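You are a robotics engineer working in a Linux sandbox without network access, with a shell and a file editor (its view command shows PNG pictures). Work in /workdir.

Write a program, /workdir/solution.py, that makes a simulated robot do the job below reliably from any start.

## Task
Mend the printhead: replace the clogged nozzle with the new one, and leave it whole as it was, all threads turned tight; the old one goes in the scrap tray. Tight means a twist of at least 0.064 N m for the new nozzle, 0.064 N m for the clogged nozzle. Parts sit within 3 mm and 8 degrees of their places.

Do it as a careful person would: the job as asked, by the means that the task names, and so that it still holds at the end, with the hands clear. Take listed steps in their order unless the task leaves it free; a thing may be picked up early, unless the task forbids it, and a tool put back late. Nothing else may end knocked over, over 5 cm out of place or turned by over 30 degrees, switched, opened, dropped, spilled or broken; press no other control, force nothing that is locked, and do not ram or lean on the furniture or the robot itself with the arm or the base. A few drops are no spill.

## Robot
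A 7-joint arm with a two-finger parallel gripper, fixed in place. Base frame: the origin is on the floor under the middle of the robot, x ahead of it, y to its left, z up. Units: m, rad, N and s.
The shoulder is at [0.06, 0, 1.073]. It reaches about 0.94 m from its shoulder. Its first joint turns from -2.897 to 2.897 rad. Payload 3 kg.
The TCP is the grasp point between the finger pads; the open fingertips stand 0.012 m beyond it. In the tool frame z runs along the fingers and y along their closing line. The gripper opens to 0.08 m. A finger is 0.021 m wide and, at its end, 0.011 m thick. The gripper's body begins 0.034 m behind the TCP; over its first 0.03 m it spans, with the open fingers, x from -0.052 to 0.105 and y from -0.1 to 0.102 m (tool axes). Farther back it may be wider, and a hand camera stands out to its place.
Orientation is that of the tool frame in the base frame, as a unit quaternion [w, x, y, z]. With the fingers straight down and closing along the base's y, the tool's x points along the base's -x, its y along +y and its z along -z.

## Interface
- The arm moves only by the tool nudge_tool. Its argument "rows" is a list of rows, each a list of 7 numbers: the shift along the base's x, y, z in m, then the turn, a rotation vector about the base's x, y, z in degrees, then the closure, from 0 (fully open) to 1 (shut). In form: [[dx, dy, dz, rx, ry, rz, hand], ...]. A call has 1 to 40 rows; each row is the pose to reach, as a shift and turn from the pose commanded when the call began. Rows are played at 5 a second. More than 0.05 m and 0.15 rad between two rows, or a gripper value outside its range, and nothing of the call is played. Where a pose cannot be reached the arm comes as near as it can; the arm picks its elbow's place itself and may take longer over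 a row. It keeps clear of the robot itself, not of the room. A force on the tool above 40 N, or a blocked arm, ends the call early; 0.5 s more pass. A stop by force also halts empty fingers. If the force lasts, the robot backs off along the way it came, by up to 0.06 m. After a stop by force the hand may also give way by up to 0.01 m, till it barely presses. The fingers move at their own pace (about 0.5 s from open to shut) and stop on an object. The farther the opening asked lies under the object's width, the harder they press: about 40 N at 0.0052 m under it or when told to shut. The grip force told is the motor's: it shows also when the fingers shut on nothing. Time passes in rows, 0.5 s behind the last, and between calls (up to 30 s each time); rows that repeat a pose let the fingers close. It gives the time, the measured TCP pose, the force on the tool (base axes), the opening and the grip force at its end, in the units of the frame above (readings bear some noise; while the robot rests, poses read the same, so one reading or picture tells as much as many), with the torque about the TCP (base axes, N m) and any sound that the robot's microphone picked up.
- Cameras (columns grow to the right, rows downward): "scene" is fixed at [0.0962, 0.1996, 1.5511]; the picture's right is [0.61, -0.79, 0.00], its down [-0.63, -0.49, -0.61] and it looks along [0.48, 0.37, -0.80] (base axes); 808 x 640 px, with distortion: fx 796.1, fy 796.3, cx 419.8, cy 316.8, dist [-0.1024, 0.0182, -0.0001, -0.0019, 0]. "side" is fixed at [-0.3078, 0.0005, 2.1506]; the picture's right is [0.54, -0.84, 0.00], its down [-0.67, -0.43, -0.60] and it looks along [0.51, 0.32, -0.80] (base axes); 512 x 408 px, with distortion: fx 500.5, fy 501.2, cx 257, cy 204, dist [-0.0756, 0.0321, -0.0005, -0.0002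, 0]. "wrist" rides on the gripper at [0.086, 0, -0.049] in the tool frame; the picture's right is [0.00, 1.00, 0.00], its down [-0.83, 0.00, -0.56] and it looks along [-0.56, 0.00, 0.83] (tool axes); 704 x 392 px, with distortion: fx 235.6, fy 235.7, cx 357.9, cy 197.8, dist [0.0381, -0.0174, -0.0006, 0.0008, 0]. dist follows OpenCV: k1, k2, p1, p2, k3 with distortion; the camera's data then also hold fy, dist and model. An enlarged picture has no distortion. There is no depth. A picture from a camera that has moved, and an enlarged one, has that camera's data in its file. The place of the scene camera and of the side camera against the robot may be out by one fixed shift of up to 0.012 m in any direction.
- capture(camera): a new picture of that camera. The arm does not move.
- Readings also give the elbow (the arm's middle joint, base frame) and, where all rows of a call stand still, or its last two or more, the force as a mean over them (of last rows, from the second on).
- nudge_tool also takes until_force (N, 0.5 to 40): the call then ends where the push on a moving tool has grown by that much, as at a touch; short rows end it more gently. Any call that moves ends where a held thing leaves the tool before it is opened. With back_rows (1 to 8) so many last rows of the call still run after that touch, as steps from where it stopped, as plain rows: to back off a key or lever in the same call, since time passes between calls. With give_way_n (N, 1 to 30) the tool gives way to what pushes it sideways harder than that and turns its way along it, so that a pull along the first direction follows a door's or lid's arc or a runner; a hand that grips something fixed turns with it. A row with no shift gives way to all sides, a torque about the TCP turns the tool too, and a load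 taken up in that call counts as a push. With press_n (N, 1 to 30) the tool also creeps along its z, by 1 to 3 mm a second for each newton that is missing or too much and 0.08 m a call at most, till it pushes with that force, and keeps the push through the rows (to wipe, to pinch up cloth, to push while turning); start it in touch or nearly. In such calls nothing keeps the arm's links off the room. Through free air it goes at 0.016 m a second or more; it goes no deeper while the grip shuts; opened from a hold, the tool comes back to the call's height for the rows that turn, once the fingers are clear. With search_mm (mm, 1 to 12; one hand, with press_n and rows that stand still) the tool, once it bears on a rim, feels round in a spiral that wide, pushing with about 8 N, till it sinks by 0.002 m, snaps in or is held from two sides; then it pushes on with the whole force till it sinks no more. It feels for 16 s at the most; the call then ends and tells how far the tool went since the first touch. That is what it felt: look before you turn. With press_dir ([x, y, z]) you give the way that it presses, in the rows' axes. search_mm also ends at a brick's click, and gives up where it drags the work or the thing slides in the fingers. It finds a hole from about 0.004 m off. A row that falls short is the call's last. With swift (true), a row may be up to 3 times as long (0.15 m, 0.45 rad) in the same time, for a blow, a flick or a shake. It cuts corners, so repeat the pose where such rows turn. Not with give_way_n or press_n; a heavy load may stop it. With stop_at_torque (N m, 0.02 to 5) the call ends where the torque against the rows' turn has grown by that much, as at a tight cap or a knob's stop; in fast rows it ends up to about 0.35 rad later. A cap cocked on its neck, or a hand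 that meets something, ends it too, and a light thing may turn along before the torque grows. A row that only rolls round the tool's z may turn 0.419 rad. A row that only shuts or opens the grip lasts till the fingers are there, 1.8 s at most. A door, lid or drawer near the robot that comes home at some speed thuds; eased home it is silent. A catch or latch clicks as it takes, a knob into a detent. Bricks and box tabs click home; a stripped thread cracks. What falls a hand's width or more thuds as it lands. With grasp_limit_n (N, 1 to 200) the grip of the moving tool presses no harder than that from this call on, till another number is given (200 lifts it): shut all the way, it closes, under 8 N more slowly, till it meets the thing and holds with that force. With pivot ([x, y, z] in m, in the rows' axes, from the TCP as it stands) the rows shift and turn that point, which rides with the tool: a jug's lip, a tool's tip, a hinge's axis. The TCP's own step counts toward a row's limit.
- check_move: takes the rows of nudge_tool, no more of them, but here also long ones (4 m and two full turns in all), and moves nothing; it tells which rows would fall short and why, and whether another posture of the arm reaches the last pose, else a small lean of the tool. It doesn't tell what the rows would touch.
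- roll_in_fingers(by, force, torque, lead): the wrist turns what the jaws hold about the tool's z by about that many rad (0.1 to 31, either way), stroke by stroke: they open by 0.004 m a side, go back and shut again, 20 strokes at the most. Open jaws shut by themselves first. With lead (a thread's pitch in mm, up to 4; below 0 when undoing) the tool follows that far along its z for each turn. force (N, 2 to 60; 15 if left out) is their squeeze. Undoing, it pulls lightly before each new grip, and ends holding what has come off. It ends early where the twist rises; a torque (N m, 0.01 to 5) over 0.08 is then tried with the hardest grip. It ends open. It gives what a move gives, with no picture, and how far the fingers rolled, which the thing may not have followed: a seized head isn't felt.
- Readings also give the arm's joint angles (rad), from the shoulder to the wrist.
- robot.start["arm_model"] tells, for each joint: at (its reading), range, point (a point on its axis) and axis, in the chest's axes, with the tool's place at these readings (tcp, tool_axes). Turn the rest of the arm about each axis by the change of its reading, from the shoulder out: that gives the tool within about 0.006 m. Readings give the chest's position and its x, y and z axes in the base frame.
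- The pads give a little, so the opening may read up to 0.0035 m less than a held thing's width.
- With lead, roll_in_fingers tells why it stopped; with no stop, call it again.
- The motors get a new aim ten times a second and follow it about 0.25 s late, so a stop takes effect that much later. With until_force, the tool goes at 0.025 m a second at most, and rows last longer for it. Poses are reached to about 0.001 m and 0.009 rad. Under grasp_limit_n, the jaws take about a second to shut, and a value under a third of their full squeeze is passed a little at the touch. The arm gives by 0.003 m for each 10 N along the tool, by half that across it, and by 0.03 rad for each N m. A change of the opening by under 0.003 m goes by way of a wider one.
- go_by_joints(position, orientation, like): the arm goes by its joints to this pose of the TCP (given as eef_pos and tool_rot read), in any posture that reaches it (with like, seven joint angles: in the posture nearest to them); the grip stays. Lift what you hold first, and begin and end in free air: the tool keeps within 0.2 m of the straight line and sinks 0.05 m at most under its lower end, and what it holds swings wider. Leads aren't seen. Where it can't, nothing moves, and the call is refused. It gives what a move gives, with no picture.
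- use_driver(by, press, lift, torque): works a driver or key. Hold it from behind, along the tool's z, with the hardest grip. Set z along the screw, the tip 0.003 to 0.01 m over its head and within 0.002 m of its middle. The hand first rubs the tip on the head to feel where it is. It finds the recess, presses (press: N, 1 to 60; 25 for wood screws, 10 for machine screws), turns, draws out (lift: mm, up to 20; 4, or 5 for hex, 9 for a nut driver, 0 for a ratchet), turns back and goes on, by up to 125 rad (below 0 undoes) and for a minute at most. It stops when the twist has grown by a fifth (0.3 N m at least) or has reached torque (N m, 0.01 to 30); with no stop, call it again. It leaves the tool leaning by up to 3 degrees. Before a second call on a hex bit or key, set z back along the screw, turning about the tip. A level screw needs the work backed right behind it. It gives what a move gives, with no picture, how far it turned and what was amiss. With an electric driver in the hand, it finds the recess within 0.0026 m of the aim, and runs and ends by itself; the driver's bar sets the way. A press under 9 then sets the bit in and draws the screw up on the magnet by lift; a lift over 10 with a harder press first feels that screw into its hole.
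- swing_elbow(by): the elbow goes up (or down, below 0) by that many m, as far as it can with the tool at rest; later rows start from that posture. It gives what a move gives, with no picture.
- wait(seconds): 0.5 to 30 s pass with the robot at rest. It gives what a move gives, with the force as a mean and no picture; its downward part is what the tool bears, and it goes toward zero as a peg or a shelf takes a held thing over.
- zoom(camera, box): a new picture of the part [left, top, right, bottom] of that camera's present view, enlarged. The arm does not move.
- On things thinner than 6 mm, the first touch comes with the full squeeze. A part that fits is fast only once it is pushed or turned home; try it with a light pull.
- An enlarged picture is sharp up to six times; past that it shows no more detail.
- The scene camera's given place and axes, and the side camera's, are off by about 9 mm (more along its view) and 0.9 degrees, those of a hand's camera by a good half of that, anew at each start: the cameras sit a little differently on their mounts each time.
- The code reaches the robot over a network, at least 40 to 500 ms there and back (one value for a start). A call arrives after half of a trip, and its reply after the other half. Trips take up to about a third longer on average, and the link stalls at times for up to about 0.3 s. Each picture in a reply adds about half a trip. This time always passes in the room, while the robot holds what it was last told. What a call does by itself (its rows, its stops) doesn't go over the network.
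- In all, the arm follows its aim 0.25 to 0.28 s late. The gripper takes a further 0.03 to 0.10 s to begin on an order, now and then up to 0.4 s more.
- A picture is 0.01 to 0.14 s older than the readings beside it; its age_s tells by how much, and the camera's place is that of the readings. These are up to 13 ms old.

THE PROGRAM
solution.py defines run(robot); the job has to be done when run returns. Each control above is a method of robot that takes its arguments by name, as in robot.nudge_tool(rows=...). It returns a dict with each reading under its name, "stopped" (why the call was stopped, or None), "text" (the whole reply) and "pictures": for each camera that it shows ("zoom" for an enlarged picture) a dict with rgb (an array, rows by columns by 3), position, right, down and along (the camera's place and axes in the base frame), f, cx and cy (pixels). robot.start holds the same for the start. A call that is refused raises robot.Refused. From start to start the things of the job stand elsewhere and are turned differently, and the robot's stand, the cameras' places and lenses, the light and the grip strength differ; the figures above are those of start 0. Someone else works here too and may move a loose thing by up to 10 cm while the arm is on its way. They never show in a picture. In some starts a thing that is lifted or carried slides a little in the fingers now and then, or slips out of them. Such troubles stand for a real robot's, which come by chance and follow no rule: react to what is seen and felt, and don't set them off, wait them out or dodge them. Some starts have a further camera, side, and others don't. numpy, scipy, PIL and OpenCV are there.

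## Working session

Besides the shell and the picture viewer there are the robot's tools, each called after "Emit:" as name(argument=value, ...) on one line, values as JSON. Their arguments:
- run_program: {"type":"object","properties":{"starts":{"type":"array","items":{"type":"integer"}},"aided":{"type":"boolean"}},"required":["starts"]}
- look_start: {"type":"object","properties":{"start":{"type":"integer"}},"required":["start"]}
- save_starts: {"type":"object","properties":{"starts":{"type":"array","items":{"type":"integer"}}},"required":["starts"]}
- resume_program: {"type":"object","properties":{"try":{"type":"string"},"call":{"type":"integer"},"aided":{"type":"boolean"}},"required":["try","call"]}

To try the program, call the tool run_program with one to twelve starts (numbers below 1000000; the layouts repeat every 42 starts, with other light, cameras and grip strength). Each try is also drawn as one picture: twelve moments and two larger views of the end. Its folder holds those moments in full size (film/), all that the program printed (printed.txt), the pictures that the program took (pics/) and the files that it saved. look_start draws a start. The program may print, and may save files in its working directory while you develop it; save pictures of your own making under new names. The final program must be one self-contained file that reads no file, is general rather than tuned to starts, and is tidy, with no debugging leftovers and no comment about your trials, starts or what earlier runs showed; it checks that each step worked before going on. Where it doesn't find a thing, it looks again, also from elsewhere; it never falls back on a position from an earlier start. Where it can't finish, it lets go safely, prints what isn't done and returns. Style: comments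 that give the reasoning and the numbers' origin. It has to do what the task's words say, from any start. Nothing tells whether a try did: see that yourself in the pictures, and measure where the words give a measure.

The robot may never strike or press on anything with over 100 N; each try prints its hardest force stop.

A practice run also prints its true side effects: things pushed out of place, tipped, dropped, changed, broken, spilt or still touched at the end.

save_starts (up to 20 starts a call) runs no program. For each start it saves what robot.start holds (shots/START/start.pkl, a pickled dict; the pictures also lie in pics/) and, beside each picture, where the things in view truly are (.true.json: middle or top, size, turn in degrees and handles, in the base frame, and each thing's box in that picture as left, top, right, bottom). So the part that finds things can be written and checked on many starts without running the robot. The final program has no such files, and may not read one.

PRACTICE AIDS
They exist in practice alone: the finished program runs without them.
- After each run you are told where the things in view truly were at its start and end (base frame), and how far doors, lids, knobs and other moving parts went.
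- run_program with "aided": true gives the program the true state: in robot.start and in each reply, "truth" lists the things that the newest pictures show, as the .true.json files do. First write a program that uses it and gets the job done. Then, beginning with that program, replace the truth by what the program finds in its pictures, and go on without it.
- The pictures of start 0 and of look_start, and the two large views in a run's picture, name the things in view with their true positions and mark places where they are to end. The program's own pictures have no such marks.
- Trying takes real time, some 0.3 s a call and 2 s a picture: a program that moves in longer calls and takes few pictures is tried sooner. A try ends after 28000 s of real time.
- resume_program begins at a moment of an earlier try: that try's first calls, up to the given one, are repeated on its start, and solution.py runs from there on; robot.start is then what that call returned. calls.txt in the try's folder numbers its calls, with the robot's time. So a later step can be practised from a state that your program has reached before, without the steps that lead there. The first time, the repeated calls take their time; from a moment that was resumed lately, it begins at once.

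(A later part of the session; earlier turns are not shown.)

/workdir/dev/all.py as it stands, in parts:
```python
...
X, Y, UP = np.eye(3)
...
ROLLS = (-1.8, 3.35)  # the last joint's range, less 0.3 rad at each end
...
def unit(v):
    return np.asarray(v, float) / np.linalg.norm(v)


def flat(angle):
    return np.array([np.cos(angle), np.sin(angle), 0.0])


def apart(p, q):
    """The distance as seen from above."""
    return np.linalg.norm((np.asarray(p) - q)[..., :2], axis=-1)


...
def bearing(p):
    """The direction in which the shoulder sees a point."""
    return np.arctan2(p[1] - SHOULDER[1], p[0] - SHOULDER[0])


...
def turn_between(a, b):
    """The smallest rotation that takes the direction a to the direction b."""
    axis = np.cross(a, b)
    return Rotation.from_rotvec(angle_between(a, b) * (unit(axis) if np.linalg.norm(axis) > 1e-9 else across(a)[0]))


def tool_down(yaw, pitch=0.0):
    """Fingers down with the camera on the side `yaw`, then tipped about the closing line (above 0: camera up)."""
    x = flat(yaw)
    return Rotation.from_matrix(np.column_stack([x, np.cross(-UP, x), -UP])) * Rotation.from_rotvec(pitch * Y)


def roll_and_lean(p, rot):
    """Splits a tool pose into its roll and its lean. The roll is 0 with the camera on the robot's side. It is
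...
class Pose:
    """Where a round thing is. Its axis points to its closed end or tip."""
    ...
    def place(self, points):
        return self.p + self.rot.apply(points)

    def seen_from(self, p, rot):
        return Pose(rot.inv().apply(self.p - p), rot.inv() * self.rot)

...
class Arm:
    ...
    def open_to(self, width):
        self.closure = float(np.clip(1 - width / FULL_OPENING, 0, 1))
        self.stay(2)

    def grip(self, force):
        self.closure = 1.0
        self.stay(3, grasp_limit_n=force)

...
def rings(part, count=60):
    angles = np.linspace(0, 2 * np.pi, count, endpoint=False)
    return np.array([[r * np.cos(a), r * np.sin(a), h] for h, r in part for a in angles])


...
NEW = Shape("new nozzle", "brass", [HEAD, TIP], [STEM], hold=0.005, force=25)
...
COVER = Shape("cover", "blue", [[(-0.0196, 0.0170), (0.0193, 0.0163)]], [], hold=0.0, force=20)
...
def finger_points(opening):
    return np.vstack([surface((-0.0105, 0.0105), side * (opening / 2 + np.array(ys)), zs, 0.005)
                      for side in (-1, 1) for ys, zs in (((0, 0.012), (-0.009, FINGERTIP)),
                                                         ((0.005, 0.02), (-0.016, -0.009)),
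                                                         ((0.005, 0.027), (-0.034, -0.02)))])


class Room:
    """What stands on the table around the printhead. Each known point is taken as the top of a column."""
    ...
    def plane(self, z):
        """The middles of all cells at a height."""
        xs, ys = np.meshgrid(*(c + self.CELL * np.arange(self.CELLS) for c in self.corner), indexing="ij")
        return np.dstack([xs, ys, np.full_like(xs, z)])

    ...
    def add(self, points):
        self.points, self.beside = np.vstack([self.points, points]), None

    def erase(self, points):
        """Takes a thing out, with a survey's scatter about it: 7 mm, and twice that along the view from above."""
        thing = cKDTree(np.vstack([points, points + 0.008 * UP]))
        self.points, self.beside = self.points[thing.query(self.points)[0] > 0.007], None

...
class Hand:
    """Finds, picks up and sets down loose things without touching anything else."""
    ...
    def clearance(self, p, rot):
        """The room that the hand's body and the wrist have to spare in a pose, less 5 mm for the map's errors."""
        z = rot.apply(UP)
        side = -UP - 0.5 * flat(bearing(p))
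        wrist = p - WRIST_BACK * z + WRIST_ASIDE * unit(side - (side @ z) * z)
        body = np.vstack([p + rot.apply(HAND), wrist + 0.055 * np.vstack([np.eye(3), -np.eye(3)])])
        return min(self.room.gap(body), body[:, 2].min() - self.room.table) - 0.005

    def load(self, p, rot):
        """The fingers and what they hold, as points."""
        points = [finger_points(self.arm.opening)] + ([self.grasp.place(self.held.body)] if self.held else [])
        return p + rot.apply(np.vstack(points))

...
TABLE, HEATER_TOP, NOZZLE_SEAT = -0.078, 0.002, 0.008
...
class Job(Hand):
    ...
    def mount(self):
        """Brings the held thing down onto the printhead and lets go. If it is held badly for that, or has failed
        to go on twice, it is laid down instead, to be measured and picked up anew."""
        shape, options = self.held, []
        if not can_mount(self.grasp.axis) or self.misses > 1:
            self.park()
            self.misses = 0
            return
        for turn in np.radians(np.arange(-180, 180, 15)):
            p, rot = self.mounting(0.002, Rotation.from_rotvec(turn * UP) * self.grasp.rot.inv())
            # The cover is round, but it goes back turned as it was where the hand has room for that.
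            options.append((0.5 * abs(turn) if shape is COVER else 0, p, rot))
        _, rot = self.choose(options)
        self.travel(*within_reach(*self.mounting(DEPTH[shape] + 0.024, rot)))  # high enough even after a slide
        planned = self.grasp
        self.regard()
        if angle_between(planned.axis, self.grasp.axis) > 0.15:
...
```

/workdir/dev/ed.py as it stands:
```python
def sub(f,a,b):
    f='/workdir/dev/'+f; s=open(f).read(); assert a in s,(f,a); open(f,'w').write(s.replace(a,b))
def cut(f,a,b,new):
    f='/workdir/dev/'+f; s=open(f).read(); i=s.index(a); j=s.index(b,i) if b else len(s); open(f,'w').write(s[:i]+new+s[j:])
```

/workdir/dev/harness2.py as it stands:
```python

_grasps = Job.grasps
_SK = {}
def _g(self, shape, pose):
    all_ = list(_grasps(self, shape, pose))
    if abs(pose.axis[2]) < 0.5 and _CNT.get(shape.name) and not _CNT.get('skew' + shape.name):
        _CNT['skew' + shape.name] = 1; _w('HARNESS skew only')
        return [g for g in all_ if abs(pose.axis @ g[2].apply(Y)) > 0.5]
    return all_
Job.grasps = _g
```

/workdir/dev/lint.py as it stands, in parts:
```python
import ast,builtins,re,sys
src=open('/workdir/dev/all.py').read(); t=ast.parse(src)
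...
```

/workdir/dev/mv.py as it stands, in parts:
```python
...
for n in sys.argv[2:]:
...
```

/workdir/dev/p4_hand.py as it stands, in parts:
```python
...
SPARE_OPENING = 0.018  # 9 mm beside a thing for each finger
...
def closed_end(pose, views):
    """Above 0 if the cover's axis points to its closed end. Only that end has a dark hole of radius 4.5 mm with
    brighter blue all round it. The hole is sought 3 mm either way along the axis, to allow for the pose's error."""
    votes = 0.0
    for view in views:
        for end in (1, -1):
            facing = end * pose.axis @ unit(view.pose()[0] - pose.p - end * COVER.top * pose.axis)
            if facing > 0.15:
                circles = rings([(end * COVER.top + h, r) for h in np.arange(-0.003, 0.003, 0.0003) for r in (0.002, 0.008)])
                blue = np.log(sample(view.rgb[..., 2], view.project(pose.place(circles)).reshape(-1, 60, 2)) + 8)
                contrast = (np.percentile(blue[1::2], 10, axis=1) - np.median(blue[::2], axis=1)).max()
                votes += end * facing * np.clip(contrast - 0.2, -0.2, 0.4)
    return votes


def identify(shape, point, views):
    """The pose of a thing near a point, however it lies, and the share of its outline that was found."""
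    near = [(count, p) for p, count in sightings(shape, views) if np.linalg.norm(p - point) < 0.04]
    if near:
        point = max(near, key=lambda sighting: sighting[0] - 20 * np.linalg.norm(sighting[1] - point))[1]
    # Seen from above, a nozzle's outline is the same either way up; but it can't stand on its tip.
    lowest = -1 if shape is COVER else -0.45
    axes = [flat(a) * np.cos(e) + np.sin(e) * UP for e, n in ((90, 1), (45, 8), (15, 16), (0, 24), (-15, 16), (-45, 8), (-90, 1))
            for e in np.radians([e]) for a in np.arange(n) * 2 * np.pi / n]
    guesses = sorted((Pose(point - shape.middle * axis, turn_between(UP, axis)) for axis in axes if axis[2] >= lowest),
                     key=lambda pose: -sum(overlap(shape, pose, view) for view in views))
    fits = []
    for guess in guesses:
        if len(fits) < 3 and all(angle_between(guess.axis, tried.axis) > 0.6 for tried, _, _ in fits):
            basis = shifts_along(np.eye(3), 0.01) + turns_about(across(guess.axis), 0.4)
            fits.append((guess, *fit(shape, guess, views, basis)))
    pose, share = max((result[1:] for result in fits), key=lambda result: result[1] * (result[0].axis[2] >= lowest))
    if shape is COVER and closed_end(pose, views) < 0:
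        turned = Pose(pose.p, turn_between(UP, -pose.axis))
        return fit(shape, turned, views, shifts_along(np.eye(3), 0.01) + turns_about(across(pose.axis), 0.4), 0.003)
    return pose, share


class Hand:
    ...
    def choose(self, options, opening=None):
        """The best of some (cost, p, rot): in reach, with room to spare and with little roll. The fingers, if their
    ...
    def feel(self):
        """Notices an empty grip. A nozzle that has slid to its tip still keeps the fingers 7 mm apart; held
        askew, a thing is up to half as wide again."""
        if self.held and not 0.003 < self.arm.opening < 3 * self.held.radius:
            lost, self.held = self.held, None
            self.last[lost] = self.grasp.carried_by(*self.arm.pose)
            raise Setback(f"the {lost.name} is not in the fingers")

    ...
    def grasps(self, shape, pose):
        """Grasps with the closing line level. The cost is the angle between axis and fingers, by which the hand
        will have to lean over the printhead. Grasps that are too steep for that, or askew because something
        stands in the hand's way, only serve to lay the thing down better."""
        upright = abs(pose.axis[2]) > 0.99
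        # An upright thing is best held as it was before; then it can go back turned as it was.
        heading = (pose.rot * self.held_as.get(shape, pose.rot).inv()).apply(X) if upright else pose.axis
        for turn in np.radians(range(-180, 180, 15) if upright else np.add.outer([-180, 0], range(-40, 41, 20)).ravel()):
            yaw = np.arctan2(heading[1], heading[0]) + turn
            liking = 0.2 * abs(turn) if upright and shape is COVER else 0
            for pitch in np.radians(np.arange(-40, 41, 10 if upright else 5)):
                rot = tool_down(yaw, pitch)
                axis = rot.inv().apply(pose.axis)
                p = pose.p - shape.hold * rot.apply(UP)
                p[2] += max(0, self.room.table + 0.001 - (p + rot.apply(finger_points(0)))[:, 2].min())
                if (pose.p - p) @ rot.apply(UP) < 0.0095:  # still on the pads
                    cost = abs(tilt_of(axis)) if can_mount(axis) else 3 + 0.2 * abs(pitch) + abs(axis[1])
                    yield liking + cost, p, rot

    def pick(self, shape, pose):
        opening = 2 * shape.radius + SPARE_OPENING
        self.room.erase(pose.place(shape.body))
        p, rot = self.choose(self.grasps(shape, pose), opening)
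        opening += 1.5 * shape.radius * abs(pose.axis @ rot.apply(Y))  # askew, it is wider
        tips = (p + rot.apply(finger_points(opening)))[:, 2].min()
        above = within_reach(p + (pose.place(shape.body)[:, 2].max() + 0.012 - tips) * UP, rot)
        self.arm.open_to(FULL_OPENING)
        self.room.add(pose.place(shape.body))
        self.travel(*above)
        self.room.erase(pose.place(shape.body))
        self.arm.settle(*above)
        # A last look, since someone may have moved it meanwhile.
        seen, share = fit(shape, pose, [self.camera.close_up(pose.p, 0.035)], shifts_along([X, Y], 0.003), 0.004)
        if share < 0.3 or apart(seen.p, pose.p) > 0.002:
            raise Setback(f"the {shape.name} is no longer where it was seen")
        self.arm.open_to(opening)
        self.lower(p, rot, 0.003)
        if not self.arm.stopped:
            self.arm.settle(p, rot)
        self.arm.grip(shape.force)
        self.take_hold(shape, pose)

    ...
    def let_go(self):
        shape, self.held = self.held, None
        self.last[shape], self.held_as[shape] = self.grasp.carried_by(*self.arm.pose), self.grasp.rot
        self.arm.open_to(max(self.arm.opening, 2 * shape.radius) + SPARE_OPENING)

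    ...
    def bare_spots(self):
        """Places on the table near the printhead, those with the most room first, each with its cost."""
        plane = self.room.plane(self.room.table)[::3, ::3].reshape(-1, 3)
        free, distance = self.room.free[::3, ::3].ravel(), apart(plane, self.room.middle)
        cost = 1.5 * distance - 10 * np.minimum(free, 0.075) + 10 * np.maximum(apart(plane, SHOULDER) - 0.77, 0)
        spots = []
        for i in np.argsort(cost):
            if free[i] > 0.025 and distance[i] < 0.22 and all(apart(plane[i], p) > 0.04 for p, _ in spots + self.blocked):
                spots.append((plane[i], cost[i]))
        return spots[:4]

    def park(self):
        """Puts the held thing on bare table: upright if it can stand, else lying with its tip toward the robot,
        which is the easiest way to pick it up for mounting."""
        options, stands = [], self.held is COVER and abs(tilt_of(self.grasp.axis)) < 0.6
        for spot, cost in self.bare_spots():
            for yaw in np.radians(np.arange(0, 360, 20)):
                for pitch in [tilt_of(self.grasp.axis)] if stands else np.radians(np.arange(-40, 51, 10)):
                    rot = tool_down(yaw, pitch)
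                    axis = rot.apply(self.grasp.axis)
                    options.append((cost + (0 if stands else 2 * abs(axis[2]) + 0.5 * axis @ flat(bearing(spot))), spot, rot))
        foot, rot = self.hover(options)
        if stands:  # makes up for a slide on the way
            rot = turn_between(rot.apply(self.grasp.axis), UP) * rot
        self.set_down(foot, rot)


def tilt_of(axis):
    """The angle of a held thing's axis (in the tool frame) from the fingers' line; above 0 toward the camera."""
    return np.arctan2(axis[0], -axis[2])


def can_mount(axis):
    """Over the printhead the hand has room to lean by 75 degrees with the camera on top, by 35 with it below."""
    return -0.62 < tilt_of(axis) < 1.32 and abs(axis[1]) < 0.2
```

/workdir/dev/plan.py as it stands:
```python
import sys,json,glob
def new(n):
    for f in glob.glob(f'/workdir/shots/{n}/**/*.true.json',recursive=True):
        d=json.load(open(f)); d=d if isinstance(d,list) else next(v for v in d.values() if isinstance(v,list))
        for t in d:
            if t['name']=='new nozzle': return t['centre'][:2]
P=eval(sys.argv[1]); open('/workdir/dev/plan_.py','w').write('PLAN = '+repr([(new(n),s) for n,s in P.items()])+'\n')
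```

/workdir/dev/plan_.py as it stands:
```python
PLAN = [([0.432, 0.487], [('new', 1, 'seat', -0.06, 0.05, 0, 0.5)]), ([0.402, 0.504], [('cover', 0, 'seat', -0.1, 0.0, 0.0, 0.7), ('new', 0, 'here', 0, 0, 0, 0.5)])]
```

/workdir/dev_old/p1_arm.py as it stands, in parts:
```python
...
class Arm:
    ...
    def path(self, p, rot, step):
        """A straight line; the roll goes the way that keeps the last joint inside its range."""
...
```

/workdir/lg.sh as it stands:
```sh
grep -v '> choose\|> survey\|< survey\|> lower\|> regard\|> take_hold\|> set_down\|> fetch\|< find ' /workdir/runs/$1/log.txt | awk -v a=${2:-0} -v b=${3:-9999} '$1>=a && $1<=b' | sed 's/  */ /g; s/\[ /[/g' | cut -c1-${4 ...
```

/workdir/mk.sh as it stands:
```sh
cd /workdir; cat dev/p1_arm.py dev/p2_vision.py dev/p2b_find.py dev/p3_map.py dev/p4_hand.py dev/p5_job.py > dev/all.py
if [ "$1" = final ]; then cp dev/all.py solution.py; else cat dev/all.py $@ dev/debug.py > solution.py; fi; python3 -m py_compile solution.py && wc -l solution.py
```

```bash
cd /workdir; sh lg.sh 030_start2 0 9999 190 | sed -n '/HARNESS dropped new/,$p' | grep -v '^[0-9]* [0-9]* fit ' | head -64; echo; sh lg.sh 030_start7 0 9999 190 | sed -n '/HARNESS dropped new/,$p' | grep -v '^[0-9]* [0-9]* fit '| head -36; ls runs/030_start7 | grep room | head -3
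```

```text
130 309 HARNESS dropped new nozzle [401.9 504.6 821.8]
130 309 ! regard Setback('the new nozzle is not in the fingers')
130 309 ! fit_new Setback('the new nozzle is not in the fingers')
132 313 . nudge {'until_force': 15} -> [0.4023, 0.5049, 0.8618] F [0.7, 0.2, 0.0] op 0.034 | 
132 313 > fit_new
132 313 > locate new nozzle
132 313 > find new nozzle
142 325 > inspect new nozzle [371.5 511.3 748.8]
148 347 < inspect P([370.4 512.7 748.5] ax[0.962 -0.27 0.033])
148 347 truth ([0.365, 0.514, 0.748], 'tilt', 90, 'yaw', -105.0)
148 347 < locate P([370.4 512.7 748.5] ax[0.962 -0.27 0.033])
148 347 truth ([0.365, 0.514, 0.748], 'tilt', 90, 'yaw', -105.0)
148 347 > pick new nozzle P([370.4 512.7 748.5] ax[0.962 -0.27 0.033])
148 347 HARNESS skew only
149 347 < choose ([373. 513.9 757. ], z[-0.52 -0.24 -0.82]x[-0.75 -0.34 0.57])
157 362 . nudge {'until_force': 3.5} -> [0.3722, 0.513, 0.7568] F [0.2, 0.7, -0.2] op 0.0407 | 
161 366 . nudge {'grasp_limit_n': 25} -> [0.3736, 0.5136, 0.7579] F [0.2, -0.8, 0.4] op 0.0184 | 
161 366 grasp P([-2.7 0. 9.6] ax[-0.608 -0.643 -0.466]) tilt -52.5 world P([370.6 512.2 748.5] ax[0.962 -0.27 0.033]) ([0.365, 0.514, 0.748], 'tilt', 90, 'yaw', -104.0)
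162 368 ~ new nozzle [0.365, 0.514, 0.748] -> [0.365, 0.513, 0.798] tilt 90
163 368 grasp P([-2.7 -0. 9.6] ax[-0.608 -0.643 -0.466]) tilt -52.5 world P([370.2 512. 798.2] ax[0.962 -0.27 0.033]) ([0.365, 0.513, 0.798], 'tilt', 90, 'yaw', -104.0)
163 368 > mount
163 368 > park
164 368 < choose ([687.7 444.1 758. ], z[-0.25 0.43 -0.87]x[-0.43 0.75 0.5 ])
165 379 ~ new nozzle [0.365, 0.514, 0.798] -> [0.688, 0.452, 0.803] tilt 86
166 379 grasp P([-2.7 0. 9.6] ax[-0.608 -0.643 -0.466]) tilt -52.5 world P([686.9 446.8 803.5] ax[-0.172 -0.98 0.101]) ([0.688, 0.452, 0.803], 'tilt', 86, 'yaw', -177.0)
167 383 ~ new nozzle [0.688, 0.452, 0.803] -> [0.688, 0.452, 0.748] tilt 87
167 383 . nudge {'until_force': 2.5} -> [0.6879, 0.444, 0.7582] F [0.9, -0.3, 0.5] op 0.0183 | stopped in row 12: the force on the tool changed by as much 
169 386 < fit_new False
169 386 > fit_new
169 386 > locate new nozzle
169 386 > find new nozzle
179 398 > inspect new nozzle [685.2 444.1 748.9]
185 417 < inspect P([685.8 445.6 748.8] ax[-0.151 -0.988 -0.018])
185 417 truth ([0.687, 0.451, 0.748], 'tilt', 90, 'yaw', 171.0)
185 417 < locate P([685.8 445.6 748.8] ax[-0.151 -0.988 -0.018])
185 417 truth ([0.687, 0.451, 0.748], 'tilt', 90, 'yaw', 171.0)
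185 417 > pick new nozzle P([685.8 445.6 748.8] ax[-0.151 -0.988 -0.018])
186 417 < choose ([685.5 443.9 756. ], z[0.05 0.34 -0.94]x[-0.14 -0.93 -0.34])
194 434 . nudge {'until_force': 3.5} -> [0.6853, 0.4435, 0.7561] F [-0.1, -0.2, 0.2] op 0.0335 | 
198 438 . nudge {'grasp_limit_n': 25} -> [0.6853, 0.4434, 0.7562] F [0.8, -0.5, -1.0] op 0.0145 | 
198 438 grasp P([0.4 -0. 7.7] ax[0.944 -0.001 -0.331]) tilt 70.7 world P([685.6 445.7 748.8] ax[-0.151 -0.988 -0.018]) ([0.687, 0.451, 0.748], 'tilt', 90, 'yaw', 171.0)
199 440 ~ new nozzle [0.687, 0.451, 0.748] -> [0.686, 0.451, 0.798] tilt 90
200 440 grasp P([0.4 0. 7.7] ax[0.944 -0.001 -0.331]) tilt 70.7 world P([685.1 445.2 798.9] ax[-0.15 -0.988 -0.019]) ([0.686, 0.451, 0.798], 'tilt', 90, 'yaw', 171.0)
200 440 > mount
201 440 < choose ([623. 558.1 830.3], z[0.89 -0.31 -0.33]x[0.31 -0.11 0.94])
202 446 ~ new nozzle [0.686, 0.451, 0.798] -> [0.631, 0.557, 0.865] tilt 1
202 446 J [1.548, 1.293, -0.948, 1.292, -0.515, 0.749, -1.211]
203 446 grasp P([0.4 0. 7.7] ax[0.944 -0.001 -0.331]) tilt 70.7 world P([630.1 557.6 870.9] ax[-0.006 0.001 1. ]) ([0.631, 0.557, 0.865], 'tilt', 1, 'yaw', -34.0)
204 447 ~ new nozzle [0.631, 0.557, 0.865] -> [0.632, 0.554, 0.843] tilt 1
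207 451 ~ new nozzle [0.632, 0.555, 0.844] -> [0.63, 0.556, 0.827] tilt 1
207 451 . nudge {'until_force': 6} -> [0.6224, 0.5586, 0.8352] F [-0.3, -0.9, 0.5] op 0.0145 | 
208 452 ~ new nozzle [0.63, 0.556, 0.827] -> [0.63, 0.556, 0.824] tilt 0
209 454 < fit_new False
209 454 > fit_new
209 454 > locate new nozzle
214 465 < locate P([629.8 555.5 830.3] ax[0.005 -0.003 1. ])
214 465 truth ([0.63, 0.556, 0.824], 'tilt', 0, 'yaw', -34.0)
214 465 > tighten 0.0041
214 465 > reach_over new nozzle 0.0111
215 465 < choose ([630. 555.6 837.3], z[0. 0. -1.]x[-0.72 -0.7 0. ])
221 475 . nudge {'until_force': 3.5} -> [0.6306, 0.5547, 0.8375] F [0.3, 0.0, -0.3] op 0.0331 | 
224 526 . roll_ {'by': 12.566370614359172, 'force': 25, 'lead': 1.0, 'torque': 0.12} -> [0.6306, 0.5554, 0.8354] F [-0.1, 0.3, 0.4] op 0.0244 12.566 6 | [0.78, 1.166, -0.016, 0.822, 0.01, 1.
225 562 . roll_ {'by': 12.566370614359172, 'force': 25, 'lead': 1.0, 'torque': 0.12} -> [0.6301, 0.5564, 0.8345] F [0.0, -0.1, 0.7] op 0.0236 6.283 5 | the twist at the wrist rose to the tor
226 574 . roll_ {'by': 12.566370614359172, 'force': 25, 'lead': 1.0, 'torque': 0.12} -> [0.6303, 0.5565, 0.8345] F [-0.7, -0.2, 0.5] op 0.0245 0.035 2 | the twist at the wrist rose to the to

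121 287 HARNESS dropped new nozzle [452.5 450.4 875.5]
121 287 ! regard Setback('the new nozzle is not in the fingers')
121 287 ! mount Setback('the new nozzle is not in the fingers')
121 287 ! fit_new Setback('the new nozzle is not in the fingers')
123 291 . nudge {'until_force': 15} -> [0.452, 0.451, 0.9145] F [-0.3, 0.5, 0.1] op 0.0341 | 
124 292 . swing {'by': 0.4} -> [0.4523, 0.4507, 0.9144] F [-0.9, -1.1, 0.4] op 0.0341 | row 1 [1.044, 0.646, -0.251, 1.518, 0.157, 1.501, -0.042]
124 292 > fit_new
124 292 > locate new nozzle
124 292 > find new nozzle
134 302 > inspect new nozzle [505.7 405.4 786.2]
140 319 truth ([0.5, 0.513, 0.748], 'tilt', 90, 'yaw', 85.0)
140 319 > inspect new nozzle [492.6 512. 748.5]
146 330 < inspect P([494.3 513.6 749.3] ax[-0.996 0.094 -0.007])
146 330 truth ([0.5, 0.513, 0.748], 'tilt', 90, 'yaw', 85.0)
146 330 < locate P([494.3 513.6 749.3] ax[-0.996 0.094 -0.007])
146 330 truth ([0.5, 0.513, 0.748], 'tilt', 90, 'yaw', 85.0)
146 330 > pick new nozzle P([494.3 513.6 749.3] ax[-0.996 0.094 -0.007])
146 330 HARNESS skew only
146 330 ! choose NoRoom('the hand has no room there')
146 330 ! pick NoRoom('the hand has no room there')
146 330 ! fit_new NoRoom('the hand has no room there')
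148 336 . nudge {'until_force': 15} -> [0.4929, 0.5108, 0.8959] F [-0.3, 0.2, 0.1] op 0.0795 | 
157 345 > fit_new
157 345 > locate new nozzle
157 345 > find new nozzle
167 360 > inspect new nozzle [492.7 511.6 750.2]
173 379 < inspect P([494.4 513.6 749.2] ax[-0.995 0.096 -0. ])
173 379 truth ([0.5, 0.513, 0.748], 'tilt', 90, 'yaw', 85.0)
173 379 < locate P([494.4 513.6 749.2] ax[-0.995 0.096 -0. ])
173 379 truth ([0.5, 0.513, 0.748], 'tilt', 90, 'yaw', 85.0)
173 379 > pick new nozzle P([494.4 513.6 749.2] ax[-0.995 0.096 -0. ])
173 379 ! choose NoRoom('the hand has no room there')
173 379 ! pick NoRoom('the hand has no room there')
173 379 ! fit_new NoRoom('the hand has no room there')
175 385 . nudge {'until_force': 15} -> [0.4931, 0.5117, 0.8951] F [-0.2, -0.7, -0.1] op 0.0795 | 
176 386 . swing {'by': 0.4} -> [0.4931, 0.5117, 0.8951] F [-0.5, -0.2, -0.3] op 0.0795 | row 1 [1.169, 0.6, -0.346, 1.721, 0.257, 0.864, 1.417]
room146.npy
room173.npy
room201.npy
```

```bash
cd /workdir; cat > /tmp/t.py <<'EOF'
import sys; sys.path.insert(0,'/workdir/dev')
from all import *
import glob
for run,room,pose in (('030_start7','room173',Pose([.4944,.5136,.7492],turn_between(UP,unit([-0.995,0.096,0])))),('029_start7','room200',Pose([.4606,.4911,.7485],turn_between(UP,unit([-0.154,-0.988,0]))))):
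    seat=np.load(sorted(glob.glob(f'/workdir/runs/{run}/map*.npz'))[-1])['middle']
    h=Hand.__new__(Hand); h.room=Room(seat,seat[2]+TABLE); h.room.points=np.load(f'/workdir/runs/{run}/{room}.npy')
    h.room.fixed = seat + rings([(HEATER_TOP, 0.006), (HEATER_TOP, 0.012), (-0.02, 0.016), (-0.03, 0.02)])
    print(run)
    for turn in range(-180,180,20):
        yaw=np.arctan2(pose.axis[1],pose.axis[0])+np.radians(turn); row=[]
        for pitch in range(-40,51,10):
            rot=tool_down(yaw,np.radians(pitch)); p=pose.p-NEW.hold*rot.apply(UP)
            p[2]+=max(0,h.room.table+0.001-(p+rot.apply(finger_points(0)))[:,2].min())
            roll=roll_and_lean(p,rot)[0]
            row.append('%4d%s'%(h.clearance(p,rot)*1e3,' ' if ROLLS[0]<roll<ROLLS[1] else 'r'))
        print('%5d'%turn,''.join(row))
EOF
python3 /tmp/t.py; python3 dev/mv.py 030_start7 room173 map021
```

```text
030_start7
 -180  -29  -11   -5   -5   -5   -5   -5   -5   -5   -6 
 -160  -29  -11   -5   -5   -5   -5   -5   -5   -5   -6 
 -140  -29  -11   -5   -5   -5   -5   -5   -5   -5   -6 
 -120  -29  -11   -5   -5   -5   -5   -5   -5   -5   -6 
 -100  -29r -11r  -5r  -5r  -5r  -5r  -5r  -5r  -5r  -6r
  -80  -29r -11r  -5r  -5r  -5r  -5r  -5r  -5r  -5r  -6r
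  -60  -29r -11r  -5r  -5r  -5r  -5r  -5r  -5r  -5r  -6r
  -40  -29  -11   -5   -5   -5   -5   -5   -5   -5   -6 
  -20  -29  -11   -5   -5   -5   -5   -5   -5   -5   -6 
    0  -29  -11   -5   -5   -5   -5   -5   -5   -5   -6 
   20  -29  -11   -5   -5   -5   -5   -5   -5   -5   -6 
   40  -29  -11   -5   -5   -5   -5   -5   -5   -5   -6 
   60  -29  -11   -5   -5   -5   -5   -5   -5   -5   -6 
   80  -29  -11   -5   -5   -5   -5    0   -5   -5   -6 
  100  -29  -11   -5   -5   -5   -5   -5   -5   -5   -6 
  120  -29  -11   -5   -5   -5   -5   -5   -5   -5   -6 
  140  -29  -11   -5   -5   -5   -5   -5   -5   -5   -6 
  160  -29  -11   -5   -5   -5   -5   -5   -5   -5   -6 
029_start7
 -180  -29r -11r  -5r  -5r  -5r  -5r  -5r  -5r  -5r  -6r
 -160  -29r -11r  -5r  -5r  -5r  -5r  -5r  -5r  -5r  -6r
 -140  -29r -11r  -5r  -1r  -5r  -5r  -5r  -5r  -5r  -6r
 -120  -29  -11   -5   -5   -1   -5   -5   -5   -5   -6 
 -100  -29  -11   -5   -5   -1   -5   -5   -5   -5   -6 
  -80  -29  -11   -5   -5   -5   -5   -5   -5   -5   -6 
  -60  -29  -11   -1   -5   -5   -5   -5   -5   -5   -6 
  -40  -29  -11   -5   -5   -5   -5   -5   -5   -5   -6 
  -20  -29  -11   -5   -5   -5   -5   -5   -5   -5   -6 
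    0  -29  -11   -5   -5   -5   -5   -5   -5   -5   -6 
   20  -29  -11   -5   -5   -5   -5   -5   -5   -5   -6 
   40  -29  -11   -5   -5   -5   -5   -5   -5   -5   -6 
   60  -29  -11   -5   -5   -5   -5   -5   -5   -5   -6 
   80  -29  -11   -5   -5   -5   -5   -5   -5   -5   -6 
  100  -29  -11   -5   -5   -5   -5   -5   -1   -5   -6 
  120  -29  -11   -5   -5   -5   -1    5    0   -5   -6 
  140  -29  -11   -5   -5   -5   -5   -5   -5   -5   -6 
  160  -29  -11   -5   -5   -5   -5   -5   -5   -5   -6 
```

View /workdir/c.png

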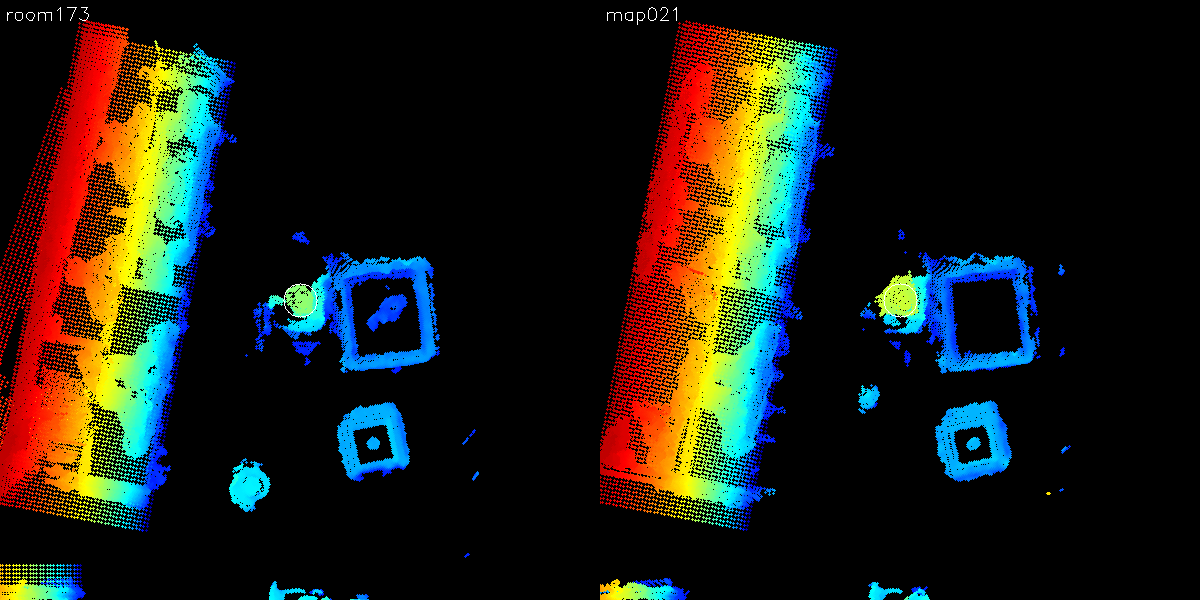

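```bash
cd /workdir; cat > /tmp/e2.py <<'EOF'
exec(open('/workdir/dev/ed.py').read())
f='p4_hand.py'
sub(f,'''        """Notices an empty grip. A nozzle that has slid to its tip still keeps the fingers 7 mm apart; held
        askew, a thing is up to half as wide again."""
        if self.held and not 0.003 < self.arm.opening < 3 * self.held.radius:''',
'''        """Notices an empty grip. A nozzle that has slid to its tip still keeps the fingers 7 mm apart."""
        if self.held and not 0.003 < self.arm.opening < width_of(self.held, self.grasp) + 0.006:''')
sub(f,'''np.radians(range(-180, 180, 15) if upright else np.add.outer([-180, 0], range(-40, 41, 20)).ravel()):''','''np.radians(np.arange(-180, 180, 15)):''')
sub(f,'''        opening = 2 * shape.radius + SPARE_OPENING
        self.room.erase(pose.place(shape.body))
        p, rot = self.choose(self.grasps(shape, pose), opening)
        opening += 1.5 * shape.radius * abs(pose.axis @ rot.apply(Y))  # askew, it is wider
''','''        self.room.erase(pose.place(shape.body))
        p, rot = self.choose(self.grasps(shape, pose), 2 * shape.radius + SPARE_OPENING)
        opening = width_of(shape, pose.seen_from(p, rot)) + SPARE_OPENING
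''')
sub(f,'''self.arm.open_to(max(self.arm.opening, 2 * shape.radius) + SPARE_OPENING)''','''self.arm.open_to(width_of(shape, self.grasp) + SPARE_OPENING)''')
sub(f,'''def tilt_of(axis):''','''def width_of(shape, grasp):
    """The opening that a thing fills, with its pose given in the tool frame."""
    return 2 * np.abs(grasp.place(shape.body)[:, 1]).max()


def tilt_of(axis):''')
EOF
python3 /tmp/e2.py; sh mk.sh; python3 dev/lint.py; grep -n "def grasps" -A24 dev/p4_hand.py
```

```text
1592 solution.py
undefined set()
unused {'run'}
unused attrs set()
self undefined set()
long [(800, 125), (814, 129), (1110, 122), (1123, 126)]
275:    def grasps(self, shape, pose):
276-        """Grasps with the closing line level. The cost is the angle between axis and fingers, by which the hand
277-        will have to lean over the printhead. Grasps that are too steep for that, or askew because something
278-        stands in the hand's way, only serve to lay the thing down better."""
279-        upright = abs(pose.axis[2]) > 0.99
280-        # An upright thing is best held as it was before; then it can go back turned as it was.
281-        heading = (pose.rot * self.held_as.get(shape, pose.rot).inv()).apply(X) if upright else pose.axis
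282-        for turn in np.radians(np.arange(-180, 180, 15)):
283-            yaw = np.arctan2(heading[1], heading[0]) + turn
284-            liking = 0.2 * abs(turn) if upright and shape is COVER else 0
285-            for pitch in np.radians(np.arange(-40, 41, 10 if upright else 5)):
286-                rot = tool_down(yaw, pitch)
287-                axis = rot.inv().apply(pose.axis)
288-                p = pose.p - shape.hold * rot.apply(UP)
289-                p[2] += max(0, self.room.table + 0.001 - (p + rot.apply(finger_points(0)))[:, 2].min())
290-                if (pose.p - p) @ rot.apply(UP) < 0.0095:  # still on the pads
291-                    cost = abs(tilt_of(axis)) if can_mount(axis) else 3 + 0.2 * abs(pitch) + abs(axis[1])
292-                    yield liking + cost, p, rot
293-
294-    def pick(self, shape, pose):
295-        self.room.erase(pose.place(shape.body))
296-        p, rot = self.choose(self.grasps(shape, pose), 2 * shape.radius + SPARE_OPENING)
297-        opening = width_of(shape, pose.seen_from(p, rot)) + SPARE_OPENING
298-        tips = (p + rot.apply(finger_points(opening)))[:, 2].min()
299-        above = within_reach(p + (pose.place(shape.body)[:, 2].max() + 0.012 - tips) * UP, rot)
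```

```bash
cd /workdir; cat > /tmp/e3.py <<'EOF'
exec(open('/workdir/dev/ed.py').read())
f='p4_hand.py'
sub(f,'''                    cost = abs(tilt_of(axis)) if can_mount(axis) else 3 + 0.2 * abs(pitch) + abs(axis[1])
                    yield liking + cost, p, rot
''','''                    cost = abs(tilt_of(axis)) if can_mount(axis) else 3 + 0.2 * abs(pitch)
                    yield liking + cost + 3 * abs(axis[1]), p, rot
''')
sub(f,'abs(axis[1]) < 0.2','abs(axis[1]) < 0.15')
sub(f,'''                circles = rings([(end * COVER.top + h, r) for h in np.arange(-0.003, 0.003, 0.0003) for r in (0.002, 0.008)])
''','''                circles = rings(product(end * COVER.top + np.arange(-0.003, 0.003, 0.0003), (0.002, 0.008)))
''')
sub(f,'''    axes = [flat(a) * np.cos(e) + np.sin(e) * UP for e, n in ((90, 1), (45, 8), (15, 16), (0, 24), (-15, 16), (-45, 8), (-90, 1))
            for e in np.radians([e]) for a in np.arange(n) * 2 * np.pi / n]
''','''    tries = {90: 1, 45: 8, 15: 16, 0: 24, -15: 16, -45: 8, -90: 1}  # so many headings at each elevation
    axes = [flat(2 * np.pi * k / n) * np.cos(np.radians(e)) + np.sin(np.radians(e)) * UP
            for e, n in tries.items() for k in range(n)]
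''')
sub(f,'''        for i in np.argsort(cost):
            if free[i] > 0.025 and distance[i] < 0.22 and all(apart(plane[i], p) > 0.04 for p, _ in spots + self.blocked):
''','''        for i in np.argsort(cost):
            if free[i] > 0.025 and distance[i] < 0.22 \\
                    and all(apart(plane[i], p) > 0.04 for p, _ in spots + self.blocked):
''')
sub(f,'''                    options.append((cost + (0 if stands else 2 * abs(axis[2]) + 0.5 * axis @ flat(bearing(spot))), spot, rot))
''','''                    awkward = 0 if stands else 2 * abs(axis[2]) + 0.5 * axis @ flat(bearing(spot))
                    options.append((cost + awkward, spot, rot))
''')
EOF
python3 /tmp/e3.py; sh mk.sh; python3 dev/lint.py; python3 dev/plan.py "{7:[('new',1,'seat',-0.012,0.01,0,0)], 5:[('new',0,'here',0,0,0,0.5)]}"; sed -i 's/abs(pose.axis @ g\[2\].apply(Y)) > 0.5/abs(pose.axis @ g[2].apply(Y)) > 0.8/' dev/harness2.py; sh mk.sh dev/plan_.py dev/harness.py dev/harness2.py
```

```text
1595 solution.py
undefined set()
unused {'run'}
unused attrs set()
self undefined set()
long []
1633 solution.py
```

Emit:
run_program(starts=[7,5], aided=true)

```text
start 7: the program ran to its end; ended at 635 s after 276 calls; force stops 0; side effects: none; picture: runs/031_start7/film.png
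truly, at the start (base frame, m): new nozzle middle [0.432, 0.487, 0.76], turned 177.0 degrees; heater cover middle [0.53, 0.456, 0.818], turned 0.0 degrees; scrap tray top [0.514, 0.371, 0.744], turned -173.0 degrees
truly, at the end (base frame, m): new nozzle middle [0.53, 0.456, 0.821], turned -54.0 degrees; heater cover middle [0.53, 0.456, 0.818], turned -1.0 degrees; clogged nozzle middle [0.513, 0.374, 0.752], turned 38.0 degrees; scrap tray top [0.514, 0.371, 0.744], turned -173.0 degrees; nozzle block middle [0.387, 0.384, 0.753], turned 12.0 degrees; scrap tray middle [0.514, 0.371, 0.751], turned -173.0 degrees; long finger link middle [0.217, 0.424, 0.795], turned to 85.0 degrees (shut 0.0, open 95.0); ring finger tip middle [0.164, 0.448, 0.852], turned to 0.0 degrees (shut 0.0, open 95.0); long finger tip middle [0.219, 0.399, 0.777], turned to 85.0 degrees (shut 0.0, open 95.0); printed long finger middle [0.217, 0.447, 0.78], turned 0.0 degrees; ring finger link middle [0.169, 0.448, 0.814], turned to 0.0 degrees (shut 0.0, open 95.0); printed ring finger middle [0.171, 0.448, 0.78], turned 0.0 degrees; thumb tip middle [0.125, 0.448, 0.82], turned to 0.0 degrees (shut 0.0, open 95.0); printed thumb middle [0.125, 0.448, 0.78], turned 0.0 degrees; leaflet middle [0.555, 0.663, 0.873], turned -11.0 degrees; finger holder middle [0.125, 0.456, 0.758], turned 0.0 degrees
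truly, parts that move: ring finger tip turns from 0 (shut) to 95 (open) degrees: 0 at the start, 0 to 0 on the way, 0 at the end; long finger link turns from 0 (shut) to 95 (open) degrees: 85 at the start, 85 to 85 on the way, 85 at the end; long finger tip turns from 0 (shut) to 95 (open) degrees: 85 at the start, 85 to 85 on the way, 85 at the end; ring finger link turns from 0 (shut) to 95 (open) degrees: 0 at the start, 0 to 0 on the way, 0 at the end; thumb tip turns from 0 (shut) to 95 (open) degrees: 0 at the start, 0 to 0 on the way, 0 at the end; index finger tip turns from 0 (shut) to 95 (open) degrees: 0 at the start, 0 to 0 on the way, 0 at the end; index finger link turns from 0 (shut) to 95 (open) degrees: 0 at the start, 0 to 0 on the way, 0 at the end; little finger link turns from 0 (shut) to 95 (open) degrees: 85 at the start, 85 to 85 on the way, 85 at the end
[('new', 1, 'seat', -0.012, 0.01, 0, 0)]
Trying again: the new nozzle is not in the fingers.
The printhead is mended.

start 5: the program ran to its end; ended at 955 s after 369 calls; force stops 0; side effects: none; picture: runs/031_start5/film.png
truly, at the start (base frame, m): new nozzle middle [0.383, 0.646, 0.748], turned -163.0 degrees; heater cover middle [0.48, 0.556, 0.818], turned 0.0 degrees; clogged nozzle middle [0.48, 0.556, 0.821], turned 0.0 degrees; scrap tray top [0.576, 0.489, 0.744], turned 99.0 degrees; index finger tip middle [0.041, 0.548, 0.85], turned to 0.0 degrees (shut 0.0, open 95.0); ring finger tip middle [0.114, 0.548, 0.852], turned to 0.0 degrees (shut 0.0, open 95.0); thumb tip middle [0.075, 0.548, 0.82], turned to 0.0 degrees (shut 0.0, open 95.0); index finger link middle [0.033, 0.548, 0.814], turned to 0.0 degrees (shut 0.0, open 95.0); ring finger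 link middle [0.118, 0.548, 0.814], turned to 0.0 degrees (shut 0.0, open 95.0); little finger link middle [-0.017, 0.53, 0.795], turned to 85.0 degrees (shut 0.0, open 95.0); little finger tip middle [-0.016, 0.511, 0.782], turned to 85.0 degrees (shut 0.0, open 95.0); long finger link middle [0.167, 0.524, 0.795], turned to 85.0 degrees (shut 0.0, open 95.0); printed thumb middle [0.075, 0.548, 0.78], turned 0.0 degrees; printed index finger middle [0.029, 0.548, 0.78], turned 0.0 degrees; printed ring finger middle [0.121, 0.548, 0.78], turned 0.0 degrees; printed little finger middle [-0.017, 0.547, 0.78], turned 0.0 degrees
truly, at the end (base frame, m): new nozzle middle [0.48, 0.556, 0.821], turned -78.0 degrees; heater cover middle [0.48, 0.556, 0.818], turned 0.0 degrees; clogged nozzle middle [0.577, 0.49, 0.752], turned 55.0 degrees; scrap tray top [0.576, 0.49, 0.744], turned 99.0 degrees; nozzle block middle [0.342, 0.566, 0.753], turned -31.0 degrees; long finger link middle [0.166, 0.574, 0.795], turned to 85.1 degrees (shut 0.0, open 95.0); scrap tray middle [0.576, 0.49, 0.751], turned 99.0 degrees; long finger tip middle [0.17, 0.549, 0.777], turned to 85.0 degrees (shut 0.0, open 95.0); ring finger tip middle [0.115, 0.576, 0.835], turned to 90.2 degrees (shut 0.0, open 95.0); printed long finger middle [0.164, 0.597, 0.78], turned 5.0 degrees; ring finger link middle [0.116, 0.593, 0.814], turned to 0.2 degrees (shut 0.0, open 95.0); printed ring finger middle [0.118, 0.594, 0.78], turned 4.0 degrees; thumb tip middle [0.073, 0.59, 0.82], turned to 0.0 degrees (shut 0.0, open 95.0); index finger tip middle [0.039, 0.587, 0.85], turned to 0.0 degrees (shut 0.0, open 95.0); printed thumb middle [0.073, 0.59, 0.78], turned 5.0 degrees
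truly, parts that move: index finger tip turns from 0 (shut) to 95 (open) degrees: 0 at the start, 0 to 0 on the way, 0 at the end; ring finger tip turns from 0 (shut) to 95 (open) degrees: 0 at the start, 0 to 90.2 on the way, 90.2 at the end; thumb tip turns from 0 (shut) to 95 (open) degrees: 0 at the start, 0 to 0 on the way, 0 at the end; index finger link turns from 0 (shut) to 95 (open) degrees: 0 at the start, 0 to 0 on the way, 0 at the end; ring finger link turns from 0 (shut) to 95 (open) degrees: 0 at the start, 0 to 0.2 on the way, 0.2 at the end; little finger link turns from 0 (shut) to 95 (open) degrees: 85 at the start, 85 to 85 on the way, 85 at the end; little finger tip turns from 0 (shut) to 95 (open) degrees: 85 at the start, 85 to 85 on the way, 85 at the end; long finger link turns from 0 (shut) to 95 (open) degrees: 85 at the start, 85 to 85.1 on the way, 85.1 at the end
[('new', 0, 'here', 0, 0, 0, 0.5)]
Trying again: the new nozzle is not in the fingers.
Trying again: the hand met something on its way down.
Trying again: the hand met something on its way down.
Trying again: the hand met something on its way down.
The printhead is mended.
```

```bash
cd /workdir; grep -n '~ \(ring\|long\|thumb\|printed\|finger\|index\)' runs/031_start5/log.txt | head -12; echo; sh lg.sh 031_start5 0 9999 190 | sed -n '/HARNESS dropped new/,$p' | grep -v '^[0-9]* [0-9]* fit \|truth\|< locate\|> find\|> locate\|> inspect' | head -70
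```

```text
225:230   574       ~ printed long finger [0.167, 0.547, 0.78] -> [0.164, 0.597, 0.78] tilt 3
226:230   574       ~ long finger link [0.167, 0.524, 0.795] -> [0.166, 0.574, 0.795] tilt None
227:230   574       ~ long finger tip [0.169, 0.499, 0.777] -> [0.17, 0.549, 0.777] tilt None
228:230   574       ~ printed ring finger [0.121, 0.548, 0.78] -> [0.118, 0.594, 0.781] tilt 3
229:230   574       ~ ring finger link [0.118, 0.548, 0.814] -> [0.115, 0.596, 0.815] tilt None
230:230   574       ~ ring finger tip [0.114, 0.548, 0.852] -> [0.113, 0.581, 0.84] tilt None
231:230   574       ~ finger holder [0.075, 0.556, 0.758] -> [0.072, 0.598, 0.758] tilt 0
232:230   574       ~ printed thumb [0.075, 0.548, 0.78] -> [0.073, 0.59, 0.78] tilt 0
233:230   574       ~ thumb tip [0.075, 0.548, 0.82] -> [0.073, 0.59, 0.82] tilt None
234:230   574       ~ index finger link [0.033, 0.548, 0.814] -> [0.031, 0.586, 0.814] tilt None
236:232   578      ~ ring finger link [0.115, 0.596, 0.815] -> [0.116, 0.593, 0.814] tilt None
237:232   578      ~ ring finger tip [0.113, 0.581, 0.84] -> [0.114, 0.576, 0.838] tilt None

114 321 HARNESS dropped new nozzle [384.9 641.6 805.8]
114 321 ! regard Setback('the new nozzle is not in the fingers')
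114 321 ! fit_new Setback('the new nozzle is not in the fingers')
116 325 . nudge {'until_force': 15} -> [0.383, 0.6396, 0.8467] F [-0.2, 0.0, 0.0] op 0.034 | 
117 327 . swing {'by': 0.4} -> [0.3835, 0.6399, 0.8465] F [0.2, -0.4, -0.1] op 0.034 | row 1 [1.314, 1.234, -0.293, 0.681, -0.073, 1.655, -0.709]
117 327 > fit_new
133 361 < inspect P([396. 603.7 748.4] ax[-0.296 0.955 0.004])
133 361 > pick new nozzle P([396. 603.7 748.4] ax[-0.296 0.955 0.004])
133 361 HARNESS skew only
134 361 < choose ([396. 603.7 753.4], z[0. 0. -1.]x[-0.98 0.22 0. ])
142 376 . nudge {'until_force': 3.5} -> [0.3957, 0.6027, 0.778] F [0.4, -0.5, 0.9] op 0.066 | stopped in row 2: the force on the tool changed by as much a 
142 376 ! lower Setback('the hand met something on its way down')
142 376 ! pick Setback('the hand met something on its way down')
142 376 ! fit_new Setback('the hand met something on its way down')
144 380 . nudge {'until_force': 15} -> [0.3961, 0.6028, 0.8183] F [0.2, -0.1, -0.3] op 0.0778 | 
145 381 . swing {'by': 0.4} -> [0.3961, 0.6029, 0.8183] F [-0.8, -0.6, 0.1] op 0.0778 | row 1 [1.295, 0.782, -0.272, 1.614, 0.272, 0.782, 1.127]
145 381 > fit_new
161 415 < inspect P([396. 603.7 748.4] ax[-0.297 0.955 0.005])
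161 415 > pick new nozzle P([396. 603.7 748.4] ax[-0.297 0.955 0.005])
162 415 < choose ([395.6 605. 755.4], z[0.08 -0.25 -0.97]x[0.29 -0.92 0.26])
170 435 . nudge {'until_force': 3.5} -> [0.3967, 0.6047, 0.7787] F [0.6, 0.6, 0.2] op 0.0329 | stopped in row 3: the force on the tool changed by as much a 
170 435 ! lower Setback('the hand met something on its way down')
170 435 ! pick Setback('the hand met something on its way down')
170 435 ! fit_new Setback('the hand met something on its way down')
171 437 ~ nozzle block [0.356, 0.576, 0.753] -> [0.349, 0.573, 0.753] tilt 0
172 439 . nudge {'until_force': 15} -> [0.3955, 0.605, 0.8185] F [0.1, 0.0, 0.4] op 0.0452 | 
172 439 > fit_new
188 474 < inspect P([396. 603.7 748.6] ax[-0.298 0.955 0.006])
188 474 > pick new nozzle P([396. 603.7 748.6] ax[-0.298 0.955 0.006])
189 474 < choose ([395.2 606.4 756.9], z[0.17 -0.55 -0.82]x[0.24 -0.78 0.57])
197 495 . nudge {'until_force': 3.5} -> [0.3946, 0.606, 0.7728] F [-0.2, 0.1, 0.2] op 0.0332 | stopped in row 4: the force on the tool changed by as much a 
197 495 ! lower Setback('the hand met something on its way down')
197 495 ! pick Setback('the hand met something on its way down')
197 495 ! fit_new Setback('the hand met something on its way down')
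198 496 ~ nozzle block [0.349, 0.572, 0.753] -> [0.342, 0.566, 0.753] tilt 0
199 499 . nudge {'until_force': 15} -> [0.3945, 0.6061, 0.813] F [1.0, -1.2, 0.1] op 0.0452 | 
199 499 > fit_new
215 534 < inspect P([396.1 603.6 748.5] ax[-0.295 0.955 0.01 ])
215 534 > pick new nozzle P([396.1 603.6 748.5] ax[-0.295 0.955 0.01 ])
216 534 < choose ([396. 605.7 756.4], z[0.02 -0.42 -0.91]x[0.03 -0.91 0.42])
221 551 . nudge {'until_force': 3.5} -> [0.3959, 0.6057, 0.7557] F [0.5, 0.6, 0.6] op 0.036 | 
224 556 . nudge {'grasp_limit_n': 25} -> [0.3957, 0.6059, 0.7559] F [0.2, -0.1, 0.5] op 0.0146 | 
224 556 grasp P([-1. -0. 7.7] ax[-0.869 0.258 -0.422]) tilt -64.1 world P([395.8 603.6 748.5] ax[-0.295 0.955 0.01 ]) ([0.396, 0.599, 0.749], 'tilt', 92, 'yaw', -179.0)
225 558 ~ new nozzle [0.396, 0.599, 0.749] -> [0.396, 0.598, 0.798] tilt 92
226 558 grasp P([-1. -0. 7.7] ax[-0.869 0.258 -0.422]) tilt -64.1 world P([395.7 603.3 797.7] ax[-0.298 0.955 0.01 ]) ([0.396, 0.598, 0.798], 'tilt', 92, 'yaw', -179.0)
226 558 > mount
226 558 > park
227 558 < choose ([291.4 666. 756.7], z[0.47 0.17 -0.87]x[0.81 0.3 0.5 ])
228 569 ~ new nozzle [0.396, 0.598, 0.798] -> [0.298, 0.669, 0.806] tilt 97
229 569 grasp P([-1. -0. 7.7] ax[-0.869 0.258 -0.422]) tilt -64.1 world P([293.5 667. 806. ] ax[-0.82 -0.568 -0.073]) ([0.298, 0.669, 0.806], 'tilt', 97, 'yaw', -77.0)
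230 574 ~ new nozzle [0.298, 0.669, 0.806] -> [0.299, 0.669, 0.749] tilt 97
230 574 ~ printed long finger [0.167, 0.547, 0.78] -> [0.164, 0.597, 0.78] tilt 3
230 574 ~ long finger link [0.167, 0.524, 0.795] -> [0.166, 0.574, 0.795] tilt None
230 574 ~ long finger tip [0.169, 0.499, 0.777] -> [0.17, 0.549, 0.777] tilt None
230 574 ~ printed ring finger [0.121, 0.548, 0.78] -> [0.118, 0.594, 0.781] tilt 3
230 574 ~ ring finger link [0.118, 0.548, 0.814] -> [0.115, 0.596, 0.815] tilt None
230 574 ~ ring finger tip [0.114, 0.548, 0.852] -> [0.113, 0.581, 0.84] tilt None
230 574 ~ finger holder [0.075, 0.556, 0.758] -> [0.072, 0.598, 0.758] tilt 0
230 574 ~ printed thumb [0.075, 0.548, 0.78] -> [0.073, 0.59, 0.78] tilt 0
230 574 ~ thumb tip [0.075, 0.548, 0.82] -> [0.073, 0.59, 0.82] tilt None
230 574 ~ index finger link [0.033, 0.548, 0.814] -> [0.031, 0.586, 0.814] tilt None
230 574 . nudge {'until_force': 2.5} -> [0.2918, 0.6662, 0.756] F [-0.2, 0.0, 0.7] op 0.0146 | stopped in row 13: the force on the tool changed by as much 
232 578 ~ ring finger link [0.115, 0.596, 0.815] -> [0.116, 0.593, 0.814] tilt None
232 578 ~ ring finger tip [0.113, 0.581, 0.84] -> [0.114, 0.576, 0.838] tilt None
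232 578 ~ index finger tip [0.041, 0.548, 0.85] -> [0.039, 0.587, 0.85] tilt None
232 578 < fit_new False
232 578 > fit_new
248 616 < inspect P([294.9 667.1 748.6] ax[-0.938 -0.347 -0.011])
248 616 > pick new nozzle P([294.9 667.1 748.6] ax[-0.938 -0.347 -0.011])
249 616 < choose ([292.5 666.3 756.7], z[0.47 0.17 -0.87]x[0.81 0.3 0.5 ])
```

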